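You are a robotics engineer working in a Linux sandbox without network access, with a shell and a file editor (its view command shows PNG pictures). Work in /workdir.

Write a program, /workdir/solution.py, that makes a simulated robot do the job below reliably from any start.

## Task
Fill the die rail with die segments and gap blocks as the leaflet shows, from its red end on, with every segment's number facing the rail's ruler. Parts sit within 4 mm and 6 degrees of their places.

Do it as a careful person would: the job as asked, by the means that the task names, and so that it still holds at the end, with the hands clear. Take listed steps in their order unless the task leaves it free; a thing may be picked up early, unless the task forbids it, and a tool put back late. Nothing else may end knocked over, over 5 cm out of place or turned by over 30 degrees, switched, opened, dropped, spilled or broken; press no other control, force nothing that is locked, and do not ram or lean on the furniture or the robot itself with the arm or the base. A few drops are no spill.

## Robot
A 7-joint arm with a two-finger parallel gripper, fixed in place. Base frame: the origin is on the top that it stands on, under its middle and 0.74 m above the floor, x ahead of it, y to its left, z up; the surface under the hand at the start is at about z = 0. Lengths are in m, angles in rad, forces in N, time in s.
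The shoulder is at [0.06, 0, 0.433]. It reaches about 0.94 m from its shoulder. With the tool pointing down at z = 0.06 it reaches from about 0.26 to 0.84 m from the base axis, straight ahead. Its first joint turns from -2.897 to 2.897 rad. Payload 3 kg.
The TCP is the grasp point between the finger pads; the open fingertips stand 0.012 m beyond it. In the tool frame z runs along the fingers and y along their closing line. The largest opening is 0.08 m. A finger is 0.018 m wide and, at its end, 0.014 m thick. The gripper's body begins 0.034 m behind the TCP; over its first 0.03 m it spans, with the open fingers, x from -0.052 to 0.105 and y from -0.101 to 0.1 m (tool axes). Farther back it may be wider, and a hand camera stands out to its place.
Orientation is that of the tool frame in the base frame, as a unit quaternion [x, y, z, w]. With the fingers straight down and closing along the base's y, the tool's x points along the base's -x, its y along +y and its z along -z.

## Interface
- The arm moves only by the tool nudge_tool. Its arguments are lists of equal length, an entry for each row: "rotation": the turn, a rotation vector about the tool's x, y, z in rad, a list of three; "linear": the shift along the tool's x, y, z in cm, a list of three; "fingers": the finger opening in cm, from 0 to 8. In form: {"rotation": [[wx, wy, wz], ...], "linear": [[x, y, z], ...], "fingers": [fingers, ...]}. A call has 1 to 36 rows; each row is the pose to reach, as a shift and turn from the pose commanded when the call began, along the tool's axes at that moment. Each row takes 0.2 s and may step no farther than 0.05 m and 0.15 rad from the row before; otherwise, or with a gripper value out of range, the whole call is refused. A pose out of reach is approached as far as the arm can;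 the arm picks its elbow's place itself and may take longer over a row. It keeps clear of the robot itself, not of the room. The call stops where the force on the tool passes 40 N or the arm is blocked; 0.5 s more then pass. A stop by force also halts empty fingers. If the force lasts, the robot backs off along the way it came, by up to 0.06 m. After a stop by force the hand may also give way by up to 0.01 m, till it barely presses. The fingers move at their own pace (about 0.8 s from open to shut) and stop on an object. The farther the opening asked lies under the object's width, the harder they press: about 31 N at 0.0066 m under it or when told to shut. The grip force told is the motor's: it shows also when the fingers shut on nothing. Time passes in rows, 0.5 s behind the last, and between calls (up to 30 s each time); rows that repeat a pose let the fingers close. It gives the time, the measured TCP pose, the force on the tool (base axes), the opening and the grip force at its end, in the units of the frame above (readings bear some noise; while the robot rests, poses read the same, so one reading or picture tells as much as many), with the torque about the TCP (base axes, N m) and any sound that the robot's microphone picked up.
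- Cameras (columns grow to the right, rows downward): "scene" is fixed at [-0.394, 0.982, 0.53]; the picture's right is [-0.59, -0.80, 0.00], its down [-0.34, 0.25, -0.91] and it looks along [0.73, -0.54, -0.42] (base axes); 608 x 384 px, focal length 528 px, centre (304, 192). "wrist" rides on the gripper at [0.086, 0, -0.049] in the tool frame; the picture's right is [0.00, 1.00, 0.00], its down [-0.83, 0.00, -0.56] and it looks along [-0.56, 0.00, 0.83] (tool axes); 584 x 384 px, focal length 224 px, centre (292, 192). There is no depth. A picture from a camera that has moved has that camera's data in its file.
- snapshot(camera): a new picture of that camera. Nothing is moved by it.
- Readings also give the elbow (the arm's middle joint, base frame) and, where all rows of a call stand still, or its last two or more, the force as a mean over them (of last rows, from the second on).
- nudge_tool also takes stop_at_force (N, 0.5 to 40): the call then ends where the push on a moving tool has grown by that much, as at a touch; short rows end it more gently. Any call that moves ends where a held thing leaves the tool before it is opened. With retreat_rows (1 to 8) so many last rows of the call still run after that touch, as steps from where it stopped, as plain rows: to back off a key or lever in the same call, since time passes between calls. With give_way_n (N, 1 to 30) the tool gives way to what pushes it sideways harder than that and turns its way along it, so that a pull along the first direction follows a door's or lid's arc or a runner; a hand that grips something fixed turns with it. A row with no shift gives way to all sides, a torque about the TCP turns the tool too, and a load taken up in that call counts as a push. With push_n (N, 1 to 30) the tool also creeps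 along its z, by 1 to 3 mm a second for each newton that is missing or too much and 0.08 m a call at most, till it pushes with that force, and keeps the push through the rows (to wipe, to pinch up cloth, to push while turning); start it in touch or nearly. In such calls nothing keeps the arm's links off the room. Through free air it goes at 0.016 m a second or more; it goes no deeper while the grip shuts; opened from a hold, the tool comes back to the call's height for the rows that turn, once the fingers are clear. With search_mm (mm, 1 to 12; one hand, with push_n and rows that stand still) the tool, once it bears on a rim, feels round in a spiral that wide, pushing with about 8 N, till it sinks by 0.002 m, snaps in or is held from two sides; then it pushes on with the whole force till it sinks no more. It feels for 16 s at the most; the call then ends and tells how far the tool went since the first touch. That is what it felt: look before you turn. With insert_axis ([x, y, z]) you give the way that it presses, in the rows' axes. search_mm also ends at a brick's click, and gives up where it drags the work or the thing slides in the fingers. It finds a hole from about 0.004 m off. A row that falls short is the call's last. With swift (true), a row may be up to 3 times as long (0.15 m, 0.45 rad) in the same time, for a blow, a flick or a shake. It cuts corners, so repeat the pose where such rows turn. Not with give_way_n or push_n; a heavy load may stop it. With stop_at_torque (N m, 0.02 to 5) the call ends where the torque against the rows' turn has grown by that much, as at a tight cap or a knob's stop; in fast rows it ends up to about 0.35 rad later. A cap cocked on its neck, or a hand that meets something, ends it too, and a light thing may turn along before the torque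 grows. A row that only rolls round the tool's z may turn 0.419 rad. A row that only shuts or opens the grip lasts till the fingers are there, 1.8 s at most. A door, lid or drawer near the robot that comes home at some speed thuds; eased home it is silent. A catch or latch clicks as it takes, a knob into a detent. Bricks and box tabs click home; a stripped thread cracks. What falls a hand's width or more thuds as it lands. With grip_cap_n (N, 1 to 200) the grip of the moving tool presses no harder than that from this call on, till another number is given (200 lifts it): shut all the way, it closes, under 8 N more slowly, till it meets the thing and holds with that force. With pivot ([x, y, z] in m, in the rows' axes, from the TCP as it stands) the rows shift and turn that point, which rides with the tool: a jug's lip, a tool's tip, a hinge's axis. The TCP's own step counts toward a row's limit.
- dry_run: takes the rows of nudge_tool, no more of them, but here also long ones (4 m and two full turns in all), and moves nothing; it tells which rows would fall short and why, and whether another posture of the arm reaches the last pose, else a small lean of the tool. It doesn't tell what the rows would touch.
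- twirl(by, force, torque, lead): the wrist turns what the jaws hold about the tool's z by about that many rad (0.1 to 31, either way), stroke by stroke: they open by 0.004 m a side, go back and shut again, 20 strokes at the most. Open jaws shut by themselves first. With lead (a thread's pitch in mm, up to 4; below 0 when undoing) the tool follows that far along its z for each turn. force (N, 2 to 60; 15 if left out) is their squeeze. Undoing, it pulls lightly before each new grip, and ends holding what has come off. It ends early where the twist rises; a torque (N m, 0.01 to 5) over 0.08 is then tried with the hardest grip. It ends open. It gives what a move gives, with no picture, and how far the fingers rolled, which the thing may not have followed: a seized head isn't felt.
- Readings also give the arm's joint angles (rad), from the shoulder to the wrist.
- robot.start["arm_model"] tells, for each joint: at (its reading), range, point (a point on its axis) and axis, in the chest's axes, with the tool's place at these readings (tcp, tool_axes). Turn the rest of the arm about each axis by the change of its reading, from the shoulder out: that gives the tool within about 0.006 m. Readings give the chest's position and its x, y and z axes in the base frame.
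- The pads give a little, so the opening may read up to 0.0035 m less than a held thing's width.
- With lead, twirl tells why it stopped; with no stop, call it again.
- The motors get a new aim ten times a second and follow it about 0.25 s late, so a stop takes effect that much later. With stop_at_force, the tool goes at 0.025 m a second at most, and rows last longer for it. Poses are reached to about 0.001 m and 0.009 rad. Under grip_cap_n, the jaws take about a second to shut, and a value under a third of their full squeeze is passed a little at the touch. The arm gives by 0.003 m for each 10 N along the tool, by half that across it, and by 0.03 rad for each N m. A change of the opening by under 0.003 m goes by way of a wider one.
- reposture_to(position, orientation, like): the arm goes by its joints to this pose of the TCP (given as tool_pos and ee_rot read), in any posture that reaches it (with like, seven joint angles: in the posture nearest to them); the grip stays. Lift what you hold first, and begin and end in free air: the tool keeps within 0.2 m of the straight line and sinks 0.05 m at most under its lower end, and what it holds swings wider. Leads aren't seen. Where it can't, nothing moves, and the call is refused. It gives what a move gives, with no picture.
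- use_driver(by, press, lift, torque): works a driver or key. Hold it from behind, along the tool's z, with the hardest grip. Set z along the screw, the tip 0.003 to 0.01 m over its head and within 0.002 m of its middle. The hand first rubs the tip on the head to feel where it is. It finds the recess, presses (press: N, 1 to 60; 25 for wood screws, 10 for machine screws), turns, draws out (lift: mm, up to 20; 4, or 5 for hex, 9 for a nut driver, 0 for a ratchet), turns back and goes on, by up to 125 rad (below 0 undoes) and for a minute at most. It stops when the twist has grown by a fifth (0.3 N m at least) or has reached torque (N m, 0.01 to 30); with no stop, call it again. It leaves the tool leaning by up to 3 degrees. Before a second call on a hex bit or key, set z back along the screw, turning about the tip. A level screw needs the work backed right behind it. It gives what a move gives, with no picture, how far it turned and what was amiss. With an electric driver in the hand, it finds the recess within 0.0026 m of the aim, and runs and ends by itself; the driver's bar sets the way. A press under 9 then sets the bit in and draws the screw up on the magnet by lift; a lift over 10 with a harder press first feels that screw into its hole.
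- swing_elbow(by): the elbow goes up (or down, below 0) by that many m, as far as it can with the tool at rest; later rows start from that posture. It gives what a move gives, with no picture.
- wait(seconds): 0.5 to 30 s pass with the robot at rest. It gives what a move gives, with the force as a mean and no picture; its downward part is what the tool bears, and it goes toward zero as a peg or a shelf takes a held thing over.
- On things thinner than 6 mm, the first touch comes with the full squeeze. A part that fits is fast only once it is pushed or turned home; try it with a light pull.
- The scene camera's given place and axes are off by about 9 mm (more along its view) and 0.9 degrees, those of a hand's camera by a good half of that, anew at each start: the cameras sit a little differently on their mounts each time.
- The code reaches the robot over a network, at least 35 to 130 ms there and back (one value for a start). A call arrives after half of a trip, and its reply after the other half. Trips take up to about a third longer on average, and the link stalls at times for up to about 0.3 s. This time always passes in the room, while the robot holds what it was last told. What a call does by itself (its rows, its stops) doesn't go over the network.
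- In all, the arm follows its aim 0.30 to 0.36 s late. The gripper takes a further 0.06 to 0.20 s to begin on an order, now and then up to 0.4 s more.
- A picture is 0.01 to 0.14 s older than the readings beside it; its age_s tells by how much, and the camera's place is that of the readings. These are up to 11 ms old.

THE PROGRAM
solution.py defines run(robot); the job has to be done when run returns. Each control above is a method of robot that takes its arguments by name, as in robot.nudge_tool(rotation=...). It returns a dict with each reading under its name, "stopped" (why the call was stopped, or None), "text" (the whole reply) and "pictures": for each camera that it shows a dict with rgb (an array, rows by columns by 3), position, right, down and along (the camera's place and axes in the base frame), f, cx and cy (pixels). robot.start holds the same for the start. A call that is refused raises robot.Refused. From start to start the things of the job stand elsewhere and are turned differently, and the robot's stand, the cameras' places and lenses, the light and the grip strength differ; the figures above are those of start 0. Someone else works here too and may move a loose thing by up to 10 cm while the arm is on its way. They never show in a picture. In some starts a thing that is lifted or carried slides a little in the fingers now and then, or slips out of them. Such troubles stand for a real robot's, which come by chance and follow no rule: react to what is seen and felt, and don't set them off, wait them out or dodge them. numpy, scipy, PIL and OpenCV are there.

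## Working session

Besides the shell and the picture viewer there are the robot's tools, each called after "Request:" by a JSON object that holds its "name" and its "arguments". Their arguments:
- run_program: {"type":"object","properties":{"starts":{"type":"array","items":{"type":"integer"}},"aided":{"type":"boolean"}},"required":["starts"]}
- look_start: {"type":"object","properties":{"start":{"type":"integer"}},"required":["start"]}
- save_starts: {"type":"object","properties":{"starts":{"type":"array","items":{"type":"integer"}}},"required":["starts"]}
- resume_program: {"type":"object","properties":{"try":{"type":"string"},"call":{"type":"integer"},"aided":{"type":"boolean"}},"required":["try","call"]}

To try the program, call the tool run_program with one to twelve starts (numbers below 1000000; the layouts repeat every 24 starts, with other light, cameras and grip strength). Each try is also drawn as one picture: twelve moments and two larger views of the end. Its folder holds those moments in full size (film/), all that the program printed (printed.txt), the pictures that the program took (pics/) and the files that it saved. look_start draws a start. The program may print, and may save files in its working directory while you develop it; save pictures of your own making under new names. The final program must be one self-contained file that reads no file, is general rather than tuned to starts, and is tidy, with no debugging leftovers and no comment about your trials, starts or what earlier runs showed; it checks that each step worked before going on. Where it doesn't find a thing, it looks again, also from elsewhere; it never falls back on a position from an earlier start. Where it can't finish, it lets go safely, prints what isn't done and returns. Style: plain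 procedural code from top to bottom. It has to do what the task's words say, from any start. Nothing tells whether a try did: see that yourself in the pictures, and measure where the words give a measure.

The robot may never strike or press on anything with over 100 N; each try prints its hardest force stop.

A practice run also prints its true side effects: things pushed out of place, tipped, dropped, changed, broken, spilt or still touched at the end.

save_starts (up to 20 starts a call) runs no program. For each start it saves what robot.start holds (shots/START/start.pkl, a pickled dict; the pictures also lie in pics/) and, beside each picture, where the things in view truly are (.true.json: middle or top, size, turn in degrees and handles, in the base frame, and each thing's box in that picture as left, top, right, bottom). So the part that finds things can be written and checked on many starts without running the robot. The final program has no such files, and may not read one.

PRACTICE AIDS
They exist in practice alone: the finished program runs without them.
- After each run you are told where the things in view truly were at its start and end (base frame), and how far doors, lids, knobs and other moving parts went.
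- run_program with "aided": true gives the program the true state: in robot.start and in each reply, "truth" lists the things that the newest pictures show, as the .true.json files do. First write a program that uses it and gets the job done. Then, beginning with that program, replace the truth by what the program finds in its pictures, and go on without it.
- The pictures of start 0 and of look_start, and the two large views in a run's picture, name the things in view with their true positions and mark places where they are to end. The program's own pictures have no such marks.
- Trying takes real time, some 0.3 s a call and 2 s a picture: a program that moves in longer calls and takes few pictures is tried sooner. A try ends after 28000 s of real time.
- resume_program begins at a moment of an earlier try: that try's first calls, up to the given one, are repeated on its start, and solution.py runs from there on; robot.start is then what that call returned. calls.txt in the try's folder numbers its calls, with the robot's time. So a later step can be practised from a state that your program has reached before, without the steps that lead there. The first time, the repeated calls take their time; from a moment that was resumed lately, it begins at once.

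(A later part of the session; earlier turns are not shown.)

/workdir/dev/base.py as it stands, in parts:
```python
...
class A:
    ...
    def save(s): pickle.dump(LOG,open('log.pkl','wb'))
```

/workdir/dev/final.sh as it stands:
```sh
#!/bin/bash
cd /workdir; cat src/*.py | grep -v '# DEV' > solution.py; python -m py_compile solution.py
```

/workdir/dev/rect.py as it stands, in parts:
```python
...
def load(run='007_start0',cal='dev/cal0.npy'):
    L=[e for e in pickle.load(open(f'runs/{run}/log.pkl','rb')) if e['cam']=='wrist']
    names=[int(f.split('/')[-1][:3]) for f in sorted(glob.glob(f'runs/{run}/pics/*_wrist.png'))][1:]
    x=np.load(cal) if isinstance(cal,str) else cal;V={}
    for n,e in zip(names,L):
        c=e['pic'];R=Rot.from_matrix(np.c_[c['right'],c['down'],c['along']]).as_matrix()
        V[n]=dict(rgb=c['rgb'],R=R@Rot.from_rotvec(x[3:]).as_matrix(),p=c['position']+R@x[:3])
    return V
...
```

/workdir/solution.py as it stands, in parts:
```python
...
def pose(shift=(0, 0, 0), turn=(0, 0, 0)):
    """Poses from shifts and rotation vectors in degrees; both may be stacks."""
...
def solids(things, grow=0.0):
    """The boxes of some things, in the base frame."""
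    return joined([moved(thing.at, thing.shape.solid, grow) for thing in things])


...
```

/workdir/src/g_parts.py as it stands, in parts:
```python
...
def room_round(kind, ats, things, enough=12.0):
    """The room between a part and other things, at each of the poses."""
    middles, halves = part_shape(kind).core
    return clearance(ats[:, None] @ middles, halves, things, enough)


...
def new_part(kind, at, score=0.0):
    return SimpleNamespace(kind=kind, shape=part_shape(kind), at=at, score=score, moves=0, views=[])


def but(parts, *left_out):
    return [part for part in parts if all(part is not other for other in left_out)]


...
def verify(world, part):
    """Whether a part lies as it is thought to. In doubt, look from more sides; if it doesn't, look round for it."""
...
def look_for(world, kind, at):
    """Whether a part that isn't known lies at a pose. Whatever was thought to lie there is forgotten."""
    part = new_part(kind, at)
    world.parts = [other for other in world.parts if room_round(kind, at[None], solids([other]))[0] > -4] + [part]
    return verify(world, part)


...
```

```bash
cd /workdir && sed -n '/CHAOS forget 9/,$p' runs/028_start180/out.txt | sed 's/  */ /g' | cut -c1-120 | head -40; bash dev/final.sh; wc -l solution.py; grep -c DEV solution.py; awk 'length>120' solution.py | wc -l; grep -n "print(" solution.py; sed -n '/^def fill_rail/,$p' solution.py
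```

```text
CHAOS forget 9
 confirm: no view
 confirm 3 [('white', 1.2, 0.8), ('white', 1.2, 0.8)] shift 0.4 behind 0.0 -5.7
 confirm: no view
 confirm 3 [('orange', 0.8, 0.66), ('green', 2.6, 0.8)] rival shift 0.1 behind 2.7 -2.4
spot 1.6 [146. -12. 0.]
 guess 3 [('green', 2.8, 0.82, 12.1, ''), ('pink', 3.2, 0.82, 9.3, '')] [164. 0. 45.] 1.0
spot 1.2 [146. 0. 0.]
 guess 3 [('orange', 0.6, 0.64, 8.3, ''), ('orange', 0.4, 0.63, 6.7, '')] [142. -0. 45.] 1.0
spot 1.0 [62. 90. 0.]
 guess 2 [('orange', -2.1, 0.3, -0.1, ''), ('teal', -2.5, 0.32, -0.3, '')] [59. 96. 37.] 0.0
restock False
spot 1.6 [236. 468. 0.]
 guess 2 [('orange', -0.2, 0.35, 2.3, ''), ('orange', -0.2, 0.35, 2.3, '')] [238. 448. 20.] -1.0
inspect
 confirm 3 [('red', 3.4, 0.72), ('red', 3.4, 0.72)] shift 0.4 behind 0.0 -4.8
 confirm 3 [('white', 1.3, 0.78), ('white', 1.3, 0.78)] shift 0.3 behind 0.0 -5.6
 confirm 3 [('gap', 2.2, 1.04), ('gap', 2.2, 1.04)] shift 0.0 behind 0.0 -0.0
 confirm 3 [('blue', 4.4, 0.67), ('blue', 4.8, 0.75)] shift 0.3 behind 1.1 -5.3
 confirm 3 [('orange', 0.5, 0.63), ('orange', 0.5, 0.63)] shift 0.3 behind 0.0 -4.1
 confirm 3 [('green', 2.6, 0.64), ('green', 2.6, 0.71)] shift 0.2 behind 0.7 -3.7
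 confirm 3 [('gap', 2.0, 1.03), ('gap', 2.0, 1.03)] shift 0.6 behind 0.0 -0.0
 confirm 3 [('purple', 1.3, 0.77), ('purple', 1.3, 0.77)] shift 0.9 behind 0.0 -3.7
 confirm 2 [('black', 2.7, 0.69), ('black', 3.3, 0.68)] shift 0.8 behind 0.4 -1.9
The rail is filled: red, white, gap, blue, orange, green, gap, purple, black
1791 solution.py
0
0
1786:        print("The rail is filled:", ", ".join(order))
1788:        print(f"Not done: {world.undone}, as {reason}")
def fill_rail(world, order):
    """Move parts till new pictures show all of them in their slots."""
    starts = np.cumsum([0] + [KINDS[kind][0] for kind in order])
    slots = [slot_pose(world, start, kind) for start, kind in zip(starts, order)]
    searches = [[0.95, 0.95, 0.7, 0.5] for _ in order]
    for _ in range(90):
        seated, world.views = seated_parts(world, order, slots), []
        world.floor = max([PARTS_TOP] + [place(part.at, part.shape.corners)[:, 2].max() for part in world.parts])
        if len(seated) == len(order):
            for point in bench(world, (-70, 70), 0, 50):
                look_at(world, point, CLOSE, facing=unit(Z - world.rail.at[:3, 1]), slant=0)
            cover(world, bench(world, (-90, 0, 90), 0, 50), CLOSE, 3)
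            if all(verify(world, part) for part in seated) and len(seated_parts(world, order, slots)) == len(order):
                return
            continue
        index, world.sought = len(seated), order[len(seated)]
        world.undone = "placing " + ", ".join(order[index:])
        loose = [part for part in but(world.parts, *seated) if part.kind in order]
        found = any(part.kind == world.sought for part in loose)
        if found and work_on(world, world.sought, slots[index], RAIL_ROOM - starts[index + 1], loose):
            continue
        if not found and look_for(world, world.sought, slots[index]):
            continue
        if not searches[index]:
            raise RuntimeError(f"the {world.sought} part can't be {'gripped' if found else 'found'}")
        world.parts = world.parts if len(searches[index]) > 3 and not found else seated
        take_stock(world, searches[index].pop(0))
    raise RuntimeError("the parts don't stay in their places")


def run(robot):
    """Survey the bench, read the leaflet, find the parts, fill the rail and withdraw."""
    world = SimpleNamespace(robot=robot, arm=arm_from(robot.start), held=None, opening=WIDEST, mount=np.eye(4),
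                            views=[], mat=MAT, walls=STAND, floor=LEAFLET_TOP, fixtures=[], parts=[],
                            failed_grips=[], sought=None, crispness=1.0, undone="filling the rail")
    note(world, robot.start)
    world.aim, home = world.tool, world.joints
    world.camera = inverse(world.tool) @ view_from(world, robot.start["pictures"]["wrist"]).given
    try:
        survey(world)
        order = read_leaflet(world)
        take_stock(world, 0.95)
        world.crispness = min(np.median([CRISP] + [part.support for part in world.parts]) / CRISP, 1)
        fill_rail(world, order)
        print("The rail is filled:", ", ".join(order))
    except (RuntimeError, ValueError, robot.Refused) as reason:
        print(f"Not done: {world.undone}, as {reason}")
        if world.held is not None:
            abandon(world)
    travel(world, home)
```

```bash
cd /workdir && python3 - <<'E'
def sub(f,a,b):
    s=open(f).read();assert s.count(a)==1,(f,a,s.count(a));open(f,'w').write(s.replace(a,b))
sub('src/g_parts.py','''    """Whether a part that isn't known lies at a pose. Whatever was thought to lie there is forgotten."""
    part = new_part(kind, at)
    world.parts = [other for other in world.parts if room_round(kind, at[None], solids([other]))[0] > -4] + [part]
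    return verify(world, part)
''','''    """Whether a part that isn't known lies at a pose or near it. Whatever was thought to lie there is forgotten."""
    others = [part for part in world.parts if room_round(kind, at[None], solids([part]))[0] > -4]
    world.parts = others + [new_part(kind, at)]
    verify(world, world.parts[-1])
    return any(part.kind == kind for part in but(world.parts, *others))
''')
E
bash dev/final.sh; wc -l solution.py; grep -c DEV solution.py; awk 'length>120' solution.py | wc -l; md5sum solution.py; cp solution.py dev/sol_029.py
```

```text
1792 solution.py
0
0
a7e0eecb2e7f818a43f9f863470cfc5b  solution.py
```

Request:
{"name": "run_program", "arguments": {"starts": [189,190,191,192,193,194,195,196,197,202,206,211], "aided": false}}

```text
start 189: the program ran to its end; ended at 756 s after 369 calls; force stops 0; side effects: none; picture: runs/029_start189/film.png
truly, at the start (base frame, m): red die segment middle [0.424, -0.325, 0.021], turned 115.0 degrees; white die segment middle [0.274, -0.367, 0.021], turned -115.0 degrees; gap block middle [0.713, -0.086, 0.015], turned 5.0 degrees; blue die segment middle [0.333, -0.226, 0.018], turned -33.0 degrees; orange die segment middle [0.652, -0.346, 0.021], turned -72.0 degrees; green die segment middle [0.185, -0.231, 0.016], turned 87.0 degrees; gap block middle [0.19, -0.431, 0.015], turned 77.0 degrees; purple die segment middle [0.416, -0.234, 0.021], turned -51.0 degrees; black die segment middle [0.093, -0.343, 0.021], turned -174.0 degrees; teal die segment middle [-0.03, -0.28, 0.03], turned -180.0 degrees; leaflet middle [0.491, -0.511, 0.133], turned 176.0 degrees
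truly, at the end (base frame, m): red die segment middle [0.509, -0.165, 0.043], turned 180.0 degrees; white die segment middle [0.474, -0.165, 0.043], turned 180.0 degrees; gap block middle [0.452, -0.165, 0.037], turned 0.0 degrees; blue die segment middle [0.419, -0.165, 0.043], turned 180.0 degrees; orange die segment middle [0.392, -0.165, 0.043], turned 180.0 degrees; green die segment middle [0.369, -0.165, 0.043], turned 180.0 degrees; gap block middle [0.342, -0.165, 0.037], turned 0.0 degrees; purple die segment middle [0.317, -0.165, 0.043], turned 180.0 degrees; black die segment middle [0.286, -0.165, 0.043], turned 180.0 degrees; teal die segment middle [-0.03, -0.28, 0.03], turned -180.0 degrees; leaflet middle [0.491, -0.511, 0.133], turned 176.0 degrees
The rail is filled: red, white, gap, blue, orange, green, gap, purple, black

start 190: the program ran to its end; ended at 745 s after 353 calls; force stops 0; side effects: none; picture: runs/029_start190/film.png
truly, at the start (base frame, m): red die segment middle [0.588, 0.121, 0.021], turned 180.0 degrees; white die segment middle [0.325, 0.004, 0.021], turned -176.0 degrees; gap block middle [0.555, 0.225, 0.015], turned -71.0 degrees; blue die segment middle [0.784, 0.282, 0.016], turned 100.0 degrees; orange die segment middle [0.666, 0.39, 0.021], turned 92.0 degrees; green die segment middle [0.531, 0.159, 0.021], turned 29.0 degrees; gap block middle [0.475, -0.03, 0.015], turned -120.0 degrees; purple die segment middle [0.795, 0.326, 0.021], turned 29.0 degrees; black die segment middle [0.421, 0.101, 0.016], turned 144.0 degrees; teal die segment middle [0.247, -0.148, 0.03], turned -135.0 degrees; leaflet middle [0.723, -0.031, 0.133], turned -140.0 degrees
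truly, at the end (base frame, m): red die segment middle [0.547, 0.314, 0.043], turned -135.0 degrees; white die segment middle [0.523, 0.289, 0.043], turned -135.0 degrees; gap block middle [0.429, 0.195, 0.037], turned 45.0 degrees; blue die segment middle [0.484, 0.25, 0.043], turned -135.0 degrees; orange die segment middle [0.464, 0.231, 0.043], turned -135.0 degrees; green die segment middle [0.448, 0.215, 0.043], turned -135.0 degrees; gap block middle [0.507, 0.273, 0.037], turned 45.0 degrees; purple die segment middle [0.411, 0.178, 0.043], turned -135.0 degrees; black die segment middle [0.39, 0.157, 0.043], turned -135.0 degrees; teal die segment middle [0.247, -0.148, 0.03], turned -135.0 degrees; leaflet middle [0.723, -0.031, 0.133], turned -140.0 degrees
The rail is filled: red, white, gap, blue, orange, green, gap, purple, black

start 191: the program ran to its end; ended at 706 s after 351 calls; force stops 0; side effects: none; picture: runs/029_start191/film.png
truly, at the start (base frame, m): red die segment middle [0.502, 0.273, 0.021], turned 53.0 degrees; white die segment middle [0.347, -0.089, 0.021], turned -98.0 degrees; gap block middle [0.5, 0.134, 0.015], turned 138.0 degrees; blue die segment middle [0.402, -0.026, 0.021], turned -153.0 degrees; orange die segment middle [0.826, 0.329, 0.021], turned -31.0 degrees; green die segment middle [0.455, 0.218, 0.021], turned -13.0 degrees; gap block middle [0.302, 0.061, 0.015], turned 16.0 degrees; purple die segment middle [0.353, 0.126, 0.021], turned 44.0 degrees; black die segment middle [0.439, 0.153, 0.021], turned -151.0 degrees; leaflet middle [0.668, -0.01, 0.133], turned -144.0 degrees; teal die segment middle [0.177, -0.148, 0.03], turned -135.0 degrees
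truly, at the end (base frame, m): red die segment middle [0.476, 0.314, 0.043], turned -135.0 degrees; white die segment middle [0.452, 0.289, 0.043], turned -135.0 degrees; gap block middle [0.436, 0.273, 0.037], turned -135.0 degrees; blue die segment middle [0.413, 0.251, 0.043], turned -135.0 degrees; orange die segment middle [0.394, 0.231, 0.043], turned -135.0 degrees; green die segment middle [0.377, 0.215, 0.043], turned -135.0 degrees; gap block middle [0.358, 0.196, 0.037], turned 45.0 degrees; purple die segment middle [0.341, 0.178, 0.043], turned -135.0 degrees; black die segment middle [0.319, 0.157, 0.043], turned -135.0 degrees; leaflet middle [0.668, -0.01, 0.133], turned -144.0 degrees; teal die segment middle [0.177, -0.148, 0.03], turned -135.0 degrees
The rail is filled: red, white, gap, blue, orange, green, gap, purple, black

start 192: the program ran to its end; ended at 797 s after 380 calls; force stops 0; side effects: none; picture: runs/029_start192/film.png
truly, at the start (base frame, m): red die segment middle [0.447, 0.752, 0.021], turned 26.0 degrees; white die segment middle [0.4, -0.013, 0.016], turned 103.0 degrees; gap block middle [0.279, 0.71, 0.015], turned 66.0 degrees; blue die segment middle [0.278, 0.453, 0.021], turned -109.0 degrees; orange die segment middle [0.481, 0.593, 0.021], turned -30.0 degrees; green die segment middle [0.415, 0.197, 0.021], turned -4.0 degrees; gap block middle [0.412, 0.122, 0.015], turned -115.0 degrees; purple die segment middle [0.145, 0.62, 0.021], turned 91.0 degrees; black die segment middle [0.365, 0.385, 0.021], turned 144.0 degrees; leaflet middle [0.564, 0.328, 0.133], turned -90.0 degrees
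truly, at the end (base frame, m): red die segment middle [0.215, 0.509, 0.043], turned -90.0 degrees; white die segment middle [0.215, 0.474, 0.043], turned -90.0 degrees; gap block middle [0.215, 0.341, 0.037], turned -90.0 degrees; blue die segment middle [0.215, 0.419, 0.043], turned -90.0 degrees; orange die segment middle [0.215, 0.391, 0.043], turned -90.0 degrees; green die segment middle [0.215, 0.369, 0.043], turned -90.0 degrees; gap block middle [0.215, 0.451, 0.037], turned -90.0 degrees; purple die segment middle [0.215, 0.316, 0.043], turned -90.0 degrees; black die segment middle [0.215, 0.286, 0.043], turned -90.0 degrees; leaflet middle [0.564, 0.328, 0.133], turned -90.0 degrees
The rail is filled: red, white, gap, blue, orange, green, gap, purple, black

start 193: the program ran to its end; ended at 975 s after 437 calls; force stops 0; side effects: none; picture: runs/029_start193/film.png
truly, at the start (base frame, m): red die segment middle [0.413, -0.291, 0.021], turned -89.0 degrees; white die segment middle [0.15, -0.157, 0.021], turned 108.0 degrees; gap block middle [0.653, -0.05, 0.015], turned -109.0 degrees; blue die segment middle [0.36, -0.26, 0.021], turned 177.0 degrees; orange die segment middle [0.665, -0.297, 0.021], turned -145.0 degrees; green die segment middle [0.503, -0.167, 0.016], turned -50.0 degrees; gap block middle [0.08, -0.306, 0.015], turned -47.0 degrees; purple die segment middle [0.595, -0.067, 0.021], turned -163.0 degrees; black die segment middle [0.544, -0.3, 0.016], turned 42.0 degrees; leaflet middle [0.415, -0.444, 0.133], turned 179.0 degrees; pink die segment middle [0.64, -0.23, 0.03], turned -180.0 degrees
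truly, at the end (base frame, m): red die segment middle [0.509, -0.115, 0.043], turned -180.0 degrees; white die segment middle [0.474, -0.115, 0.043], turned -180.0 degrees; gap block middle [0.342, -0.115, 0.037], turned 0.0 degrees; blue die segment middle [0.419, -0.115, 0.043], turned -180.0 degrees; orange die segment middle [0.392, -0.115, 0.043], turned -180.0 degrees; green die segment middle [0.369, -0.115, 0.043], turned -180.0 degrees; gap block middle [0.452, -0.115, 0.037], turned 0.0 degrees; purple die segment middle [0.317, -0.115, 0.043], turned 180.0 degrees; black die segment middle [0.287, -0.115, 0.043], turned 180.0 degrees; leaflet middle [0.415, -0.444, 0.133], turned 179.0 degrees; pink die segment middle [0.64, -0.23, 0.03], turned -180.0 degrees
The rail is filled: red, white, gap, blue, orange, green, gap, purple, black

start 194: the program ran to its end; ended at 732 s after 338 calls; force stops 0; side effects: none; picture: runs/029_start194/film.png
truly, at the start (base frame, m): red die segment middle [0.638, -0.21, 0.021], turned -165.0 degrees; white die segment middle [0.231, -0.155, 0.021], turned -92.0 degrees; gap block middle [0.85, -0.227, 0.015], turned 39.0 degrees; blue die segment middle [0.471, -0.327, 0.021], turned 111.0 degrees; orange die segment middle [0.794, -0.319, 0.021], turned 86.0 degrees; green die segment middle [0.154, -0.224, 0.021], turned 139.0 degrees; gap block middle [0.193, -0.379, 0.015], turned 105.0 degrees; purple die segment middle [0.416, -0.285, 0.021], turned -179.0 degrees; black die segment middle [0.523, -0.21, 0.021], turned 172.0 degrees
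truly, at the end (base frame, m): red die segment middle [0.559, -0.165, 0.043], turned -180.0 degrees; white die segment middle [0.524, -0.165, 0.043], turned -180.0 degrees; gap block middle [0.392, -0.165, 0.037], turned 0.0 degrees; blue die segment middle [0.469, -0.165, 0.043], turned 180.0 degrees; orange die segment middle [0.442, -0.165, 0.043], turned 180.0 degrees; green die segment middle [0.419, -0.165, 0.043], turned 180.0 degrees; gap block middle [0.502, -0.165, 0.037], turned 180.0 degrees; purple die segment middle [0.367, -0.165, 0.043], turned 180.0 degrees; black die segment middle [0.337, -0.165, 0.043], turned 180.0 degrees
The rail is filled: red, white, gap, blue, orange, green, gap, purple, black

start 195: the program ran to its end; ended at 539 s after 257 calls; force stops 0; side effects: none; picture: runs/029_start195/film.png
truly, at the start (base frame, m): red die segment middle [0.753, 0.155, 0.021], turned 44.0 degrees; white die segment middle [0.478, -0.018, 0.021], turned -158.0 degrees; gap block middle [0.627, 0.377, 0.015], turned 81.0 degrees; blue die segment middle [0.538, 0.148, 0.021], turned -60.0 degrees; orange die segment middle [0.5, 0.337, 0.021], turned 107.0 degrees; green die segment middle [0.442, 0.028, 0.021], turned 45.0 degrees; gap block middle [0.327, -0.288, 0.015], turned 84.0 degrees; purple die segment middle [0.465, -0.098, 0.021], turned 143.0 degrees; black die segment middle [0.311, -0.384, 0.021], turned 128.0 degrees
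truly, at the end (base frame, m): red die segment middle [0.476, 0.173, 0.043], turned -135.0 degrees; white die segment middle [0.452, 0.148, 0.043], turned -135.0 degrees; gap block middle [0.358, 0.054, 0.037], turned 45.0 degrees; blue die segment middle [0.413, 0.109, 0.043], turned -135.0 degrees; orange die segment middle [0.394, 0.089, 0.043], turned -135.0 degrees; green die segment middle [0.378, 0.073, 0.043], turned -135.0 degrees; gap block middle [0.436, 0.132, 0.037], turned 45.0 degrees; purple die segment middle [0.341, 0.036, 0.043], turned -135.0 degrees; black die segment middle [0.319, 0.015, 0.043], turned -135.0 degrees
The rail is filled: red, white, gap, blue, orange, green, gap, purple, black

start 196: the program ran to its end; ended at 1432 s after 652 calls; force stops 0; side effects: none; picture: runs/029_start196/film.png
truly, at the start (base frame, m): red die segment middle [0.388, 0.456, 0.021], turned 80.0 degrees; white die segment middle [0.265, 0.233, 0.021], turned -126.0 degrees; gap block middle [0.275, 0.636, 0.016], turned 26.0 degrees; blue die segment middle [0.401, -0.044, 0.016], turned 32.0 degrees; orange die segment middle [0.414, 0.704, 0.021], turned -50.0 degrees; green die segment middle [0.279, 0.077, 0.021], turned -14.0 degrees; gap block middle [0.387, 0.065, 0.015], turned 168.0 degrees; purple die segment middle [0.252, 0.547, 0.021], turned -48.0 degrees; black die segment middle [0.329, 0.316, 0.021], turned 7.0 degrees; leaflet middle [0.554, 0.235, 0.133], turned -99.0 degrees; pink die segment middle [0.33, 0.54, 0.03], turned -90.0 degrees
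truly, at the end (base frame, m): red die segment middle [0.215, 0.409, 0.043], turned -90.0 degrees; white die segment middle [0.215, 0.374, 0.043], turned -90.0 degrees; gap block middle [-0.017, 0.141, 0.013], turned 153.0 degrees; blue die segment middle [0.215, 0.319, 0.043], turned -90.0 degrees; orange die segment middle [0.215, 0.291, 0.043], turned -90.0 degrees; green die segment middle [0.215, 0.269, 0.043], turned -90.0 degrees; gap block middle [0.215, 0.351, 0.037], turned 90.0 degrees; purple die segment middle [0.252, 0.547, 0.021], turned -48.0 degrees; black die segment middle [0.329, 0.316, 0.021], turned 7.0 degrees; leaflet middle [0.554, 0.235, 0.133], turned -99.0 degrees; pink die segment middle [0.33, 0.54, 0.03], turned -90.0 degrees
Not done: placing gap, purple, black, as the gap part can't be found

start 197: the program ran to its end; ended at 903 s after 430 calls; force stops 0; side effects: none; picture: runs/029_start197/film.png
truly, at the start (base frame, m): red die segment middle [0.759, 0.185, 0.016], turned -178.0 degrees; white die segment middle [0.166, -0.071, 0.021], turned -5.0 degrees; gap block middle [0.455, 0.051, 0.015], turned 165.0 degrees; blue die segment middle [0.366, -0.249, 0.021], turned 45.0 degrees; orange die segment middle [0.632, 0.278, 0.021], turned 173.0 degrees; green die segment middle [0.407, -0.159, 0.021], turned 13.0 degrees; gap block middle [0.309, -0.339, 0.015], turned -132.0 degrees; purple die segment middle [0.549, -0.062, 0.021], turned 28.0 degrees; black die segment middle [0.276, -0.07, 0.021], turned 88.0 degrees; pink die segment middle [0.651, 0.184, 0.03], turned -135.0 degrees; leaflet middle [0.722, -0.087, 0.133], turned -133.0 degrees
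truly, at the end (base frame, m): red die segment middle [0.477, 0.173, 0.043], turned -135.0 degrees; white die segment middle [0.452, 0.148, 0.043], turned -135.0 degrees; gap block middle [0.436, 0.132, 0.037], turned 45.0 degrees; blue die segment middle [0.413, 0.109, 0.043], turned -135.0 degrees; orange die segment middle [0.393, 0.09, 0.043], turned -135.0 degrees; green die segment middle [0.378, 0.074, 0.043], turned -135.0 degrees; gap block middle [0.358, 0.054, 0.037], turned 45.0 degrees; purple die segment middle [0.34, 0.037, 0.043], turned -135.0 degrees; black die segment middle [0.319, 0.015, 0.043], turned -135.0 degrees; pink die segment middle [0.651, 0.184, 0.03], turned -135.0 degrees; leaflet middle [0.722, -0.087, 0.133], turned -133.0 degrees
The rail is filled: red, white, gap, blue, orange, green, gap, purple, black

start 202: the program ran to its end; ended at 1538 s after 691 calls; force stops 0; side effects: none; picture: runs/029_start202/film.png
truly, at the start (base frame, m): red die segment middle [0.4, 0.449, 0.021], turned -123.0 degrees; white die segment middle [0.251, 0.049, 0.021], turned -105.0 degrees; gap block middle [0.152, 0.456, 0.015], turned -138.0 degrees; blue die segment middle [0.397, 0.238, 0.021], turned 61.0 degrees; orange die segment middle [0.25, 0.363, 0.016], turned 3.0 degrees; green die segment middle [0.321, 0.223, 0.021], turned -89.0 degrees; gap block middle [0.217, -0.163, 0.015], turned 142.0 degrees; purple die segment middle [0.424, 0.359, 0.021], turned -102.0 degrees; black die segment middle [0.457, -0.023, 0.021], turned -130.0 degrees; pink die segment middle [0.33, 0.49, 0.03], turned -90.0 degrees; leaflet middle [0.587, 0.234, 0.133], turned -90.0 degrees
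truly, at the end (base frame, m): red die segment middle [0.215, 0.359, 0.043], turned -90.0 degrees; white die segment middle [0.215, 0.324, 0.043], turned -90.0 degrees; gap block middle [0.215, 0.192, 0.037], turned 90.0 degrees; blue die segment middle [0.215, 0.269, 0.043], turned -90.0 degrees; orange die segment middle [0.215, 0.242, 0.043], turned -90.0 degrees; green die segment middle [0.215, 0.219, 0.043], turned -90.0 degrees; gap block middle [0.215, 0.302, 0.037], turned -90.0 degrees; purple die segment middle [0.215, 0.167, 0.043], turned -90.0 degrees; black die segment middle [0.215, 0.136, 0.043], turned -90.0 degrees; pink die segment middle [0.33, 0.49, 0.03], turned -90.0 degrees; leaflet middle [0.587, 0.234, 0.133], turned -90.0 degrees
The rail is filled: red, white, gap, blue, orange, green, gap, purple, black

start 206: the program ran to its end; ended at 724 s after 348 calls; force stops 0; side effects: none; picture: runs/029_start206/film.png
truly, at the start (base frame, m): red die segment middle [0.772, -0.401, 0.016], turned -2.0 degrees; white die segment middle [0.367, -0.323, 0.021], turned 41.0 degrees; gap block middle [0.496, -0.279, 0.015], turned -156.0 degrees; blue die segment middle [0.424, -0.386, 0.021], turned -147.0 degrees; orange die segment middle [0.784, -0.232, 0.021], turned 116.0 degrees; green die segment middle [0.381, -0.268, 0.021], turned 123.0 degrees; gap block middle [0.058, -0.379, 0.015], turned -8.0 degrees; purple die segment middle [0.35, -0.393, 0.021], turned -103.0 degrees; black die segment middle [0.191, -0.402, 0.021], turned -118.0 degrees; pink die segment middle [0.64, -0.33, 0.03], turned -180.0 degrees
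truly, at the end (base frame, m): red die segment middle [0.509, -0.215, 0.043], turned -180.0 degrees; white die segment middle [0.474, -0.215, 0.043], turned -180.0 degrees; gap block middle [0.342, -0.215, 0.037], turned 180.0 degrees; blue die segment middle [0.419, -0.215, 0.043], turned 180.0 degrees; orange die segment middle [0.392, -0.215, 0.043], turned 180.0 degrees; green die segment middle [0.369, -0.215, 0.043], turned 180.0 degrees; gap block middle [0.452, -0.215, 0.037], turned 0.0 degrees; purple die segment middle [0.317, -0.215, 0.043], turned 180.0 degrees; black die segment middle [0.287, -0.215, 0.043], turned 180.0 degrees; pink die segment middle [0.64, -0.33, 0.03], turned -180.0 degrees
The rail is filled: red, white, gap, blue, orange, green, gap, purple, black

start 211: the program ran to its end; ended at 811 s after 356 calls; force stops 0; side effects: none; picture: runs/029_start211/film.png
truly, at the start (base frame, m): red die segment middle [0.34, 0.582, 0.021], turned -16.0 degrees; white die segment middle [0.351, 0.011, 0.021], turned -152.0 degrees; gap block middle [0.145, 0.668, 0.015], turned -173.0 degrees; blue die segment middle [0.255, 0.377, 0.016], turned 167.0 degrees; orange die segment middle [0.199, 0.682, 0.021], turned 4.0 degrees; green die segment middle [0.332, 0.31, 0.021], turned -174.0 degrees; gap block middle [0.234, 0.339, 0.015], turned -59.0 degrees; purple die segment middle [0.348, 0.668, 0.021], turned -104.0 degrees; black die segment middle [0.369, 0.101, 0.021], turned -3.0 degrees; pink die segment middle [0.28, 0.59, 0.03], turned -90.0 degrees
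truly, at the end (base frame, m): red die segment middle [0.165, 0.459, 0.043], turned -90.0 degrees; white die segment middle [0.165, 0.424, 0.043], turned -90.0 degrees; gap block middle [0.165, 0.401, 0.037], turned 90.0 degrees; blue die segment middle [0.165, 0.369, 0.043], turned -90.0 degrees; orange die segment middle [0.165, 0.341, 0.043], turned -90.0 degrees; green die segment middle [0.165, 0.319, 0.043], turned -90.0 degrees; gap block middle [0.165, 0.291, 0.037], turned 90.0 degrees; purple die segment middle [0.165, 0.266, 0.043], turned -90.0 degrees; black die segment middle [0.165, 0.236, 0.043], turned -90.0 degrees; pink die segment middle [0.28, 0.59, 0.03], turned -90.0 degrees
The rail is filled: red, white, gap, blue, orange, green, gap, purple, black
```

```bash
cd /workdir; grep -v "reposture_to$\|snapshot$" runs/029_start196/calls.txt | tail -32 | tr '\n' ';' | cut -c1-1500; echo; grep -c . runs/029_start196/calls.txt; ls runs/029_start196 runs/029_start196/film; ls runs/029_start196/pics | grep -c png
```

```text
298 584.8 s nudge_tool;300 591.0 s nudge_tool;306 602.5 s nudge_tool;307 604.0 s nudge_tool;308 606.8 s nudge_tool;313 614.8 s nudge_tool;314 616.9 s nudge_tool;315 618.4 s nudge_tool;316 621.1 s nudge_tool;318 625.8 s nudge_tool;325 641.8 s nudge_tool;326 643.5 s nudge_tool;327 646.2 s nudge_tool;331 655.8 s nudge_tool;332 657.1 s nudge_tool;333 658.8 s nudge_tool;334 660.9 s nudge_tool;344 680.4 s nudge_tool;347 688.2 s nudge_tool;348 689.7 s nudge_tool;349 692.4 s nudge_tool;353 702.2 s nudge_tool;354 704.4 s nudge_tool;355 705.9 s nudge_tool;356 708.4 s nudge_tool;358 714.0 s nudge_tool;369 742.9 s nudge_tool;370 744.4 s nudge_tool;371 747.2 s nudge_tool;374 754.6 s nudge_tool;375 756.3 s nudge_tool;376 757.8 s nudge_tool;

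652
runs/029_start196:
calls.txt
film
film.png
pics
printed.txt
solution.py

runs/029_start196/film:
00_0s.png
01_46s.png
02_83s.png
03_143s.png
04_231s.png
05_326s.png
06_505s.png
07_659s.png
08_820s.png
09_1017s.png
10_1205s.png
11_1432s.png
185
```

View /workdir/runs/029_start196/film.png

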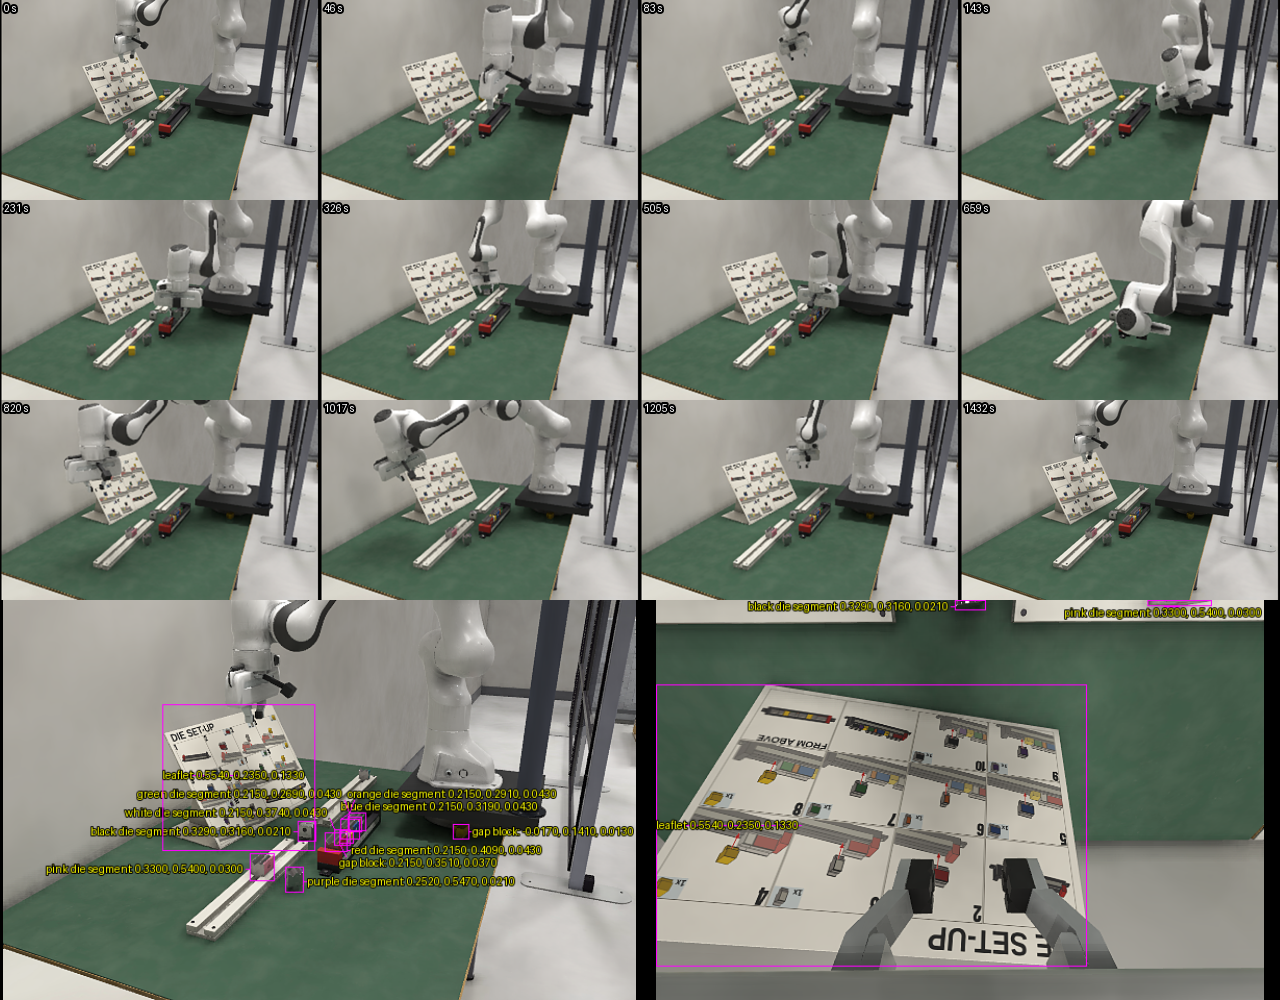

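```bash
cd /workdir && sed -n 356,384p runs/029_start196/calls.txt | tr '\n' ';'; echo; python3 - <<'E'
import glob,json
from PIL import Image,ImageDraw
fs=sorted(glob.glob('runs/029_start196/pics/*_wrist.png'))
snaps=[int(l.split()[0]) for l in open('runs/029_start196/calls.txt') if 'snapshot' in l]
print(len(fs),len(snaps));m=dict(zip(snaps,fs[1:]))
sel=[s for s in snaps if 345<s<384][-6:]
M=Image.new('RGB',(3*438,2*288))
for i,s in enumerate(sel):
    im=Image.open(m[s]).resize((438,288));ImageDraw.Draw(im).text((5,5),str(s),fill='yellow');M.paste(im,((i%3)*438,(i//3)*288))
    j=json.load(open(m[s][:-3]+'json'));print(s,m[s][-13:],{k:[round(x,3) for x in j[k]] for k in j if k in('position','along')})
M.save('dev/a.png')
E
```

```text
356 708.4 s nudge_tool;357 708.4 s snapshot;358 714.0 s nudge_tool;359 716.2 s reposture_to;360 718.0 s reposture_to;361 718.0 s snapshot;362 720.9 s reposture_to;363 721.0 s snapshot;364 724.9 s reposture_to;365 728.6 s reposture_to;366 728.7 s snapshot;367 734.7 s reposture_to;368 738.6 s reposture_to;369 742.9 s nudge_tool;370 744.4 s nudge_tool;371 747.2 s nudge_tool;372 750.7 s reposture_to;373 753.3 s reposture_to;374 754.6 s nudge_tool;375 756.3 s nudge_tool;376 757.8 s nudge_tool;377 759.7 s reposture_to;378 761.6 s reposture_to;379 761.6 s snapshot;380 765.5 s reposture_to;381 765.5 s snapshot;382 766.8 s reposture_to;383 766.8 s snapshot;384 770.6 s reposture_to;
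184 183
361 411_wrist.png {'position': [0.102, 0.585, 0.099], 'along': [-0.007, -0.902, -0.431]}
363 413_wrist.png {'position': [0.251, 0.572, 0.176], 'along': [-0.283, -0.488, -0.826]}
366 416_wrist.png {'position': [0.132, 0.504, 0.175], 'along': [0.565, -0.003, -0.825]}
379 430_wrist.png {'position': [0.1, 0.374, 0.221], 'along': [0.004, 0.563, -0.827]}
381 432_wrist.png {'position': [0.19, 0.527, 0.221], 'along': [-0.488, -0.282, -0.826]}
383 434_wrist.png {'position': [0.17, 0.516, 0.176], 'along': [-0.488, -0.281, -0.826]}
```

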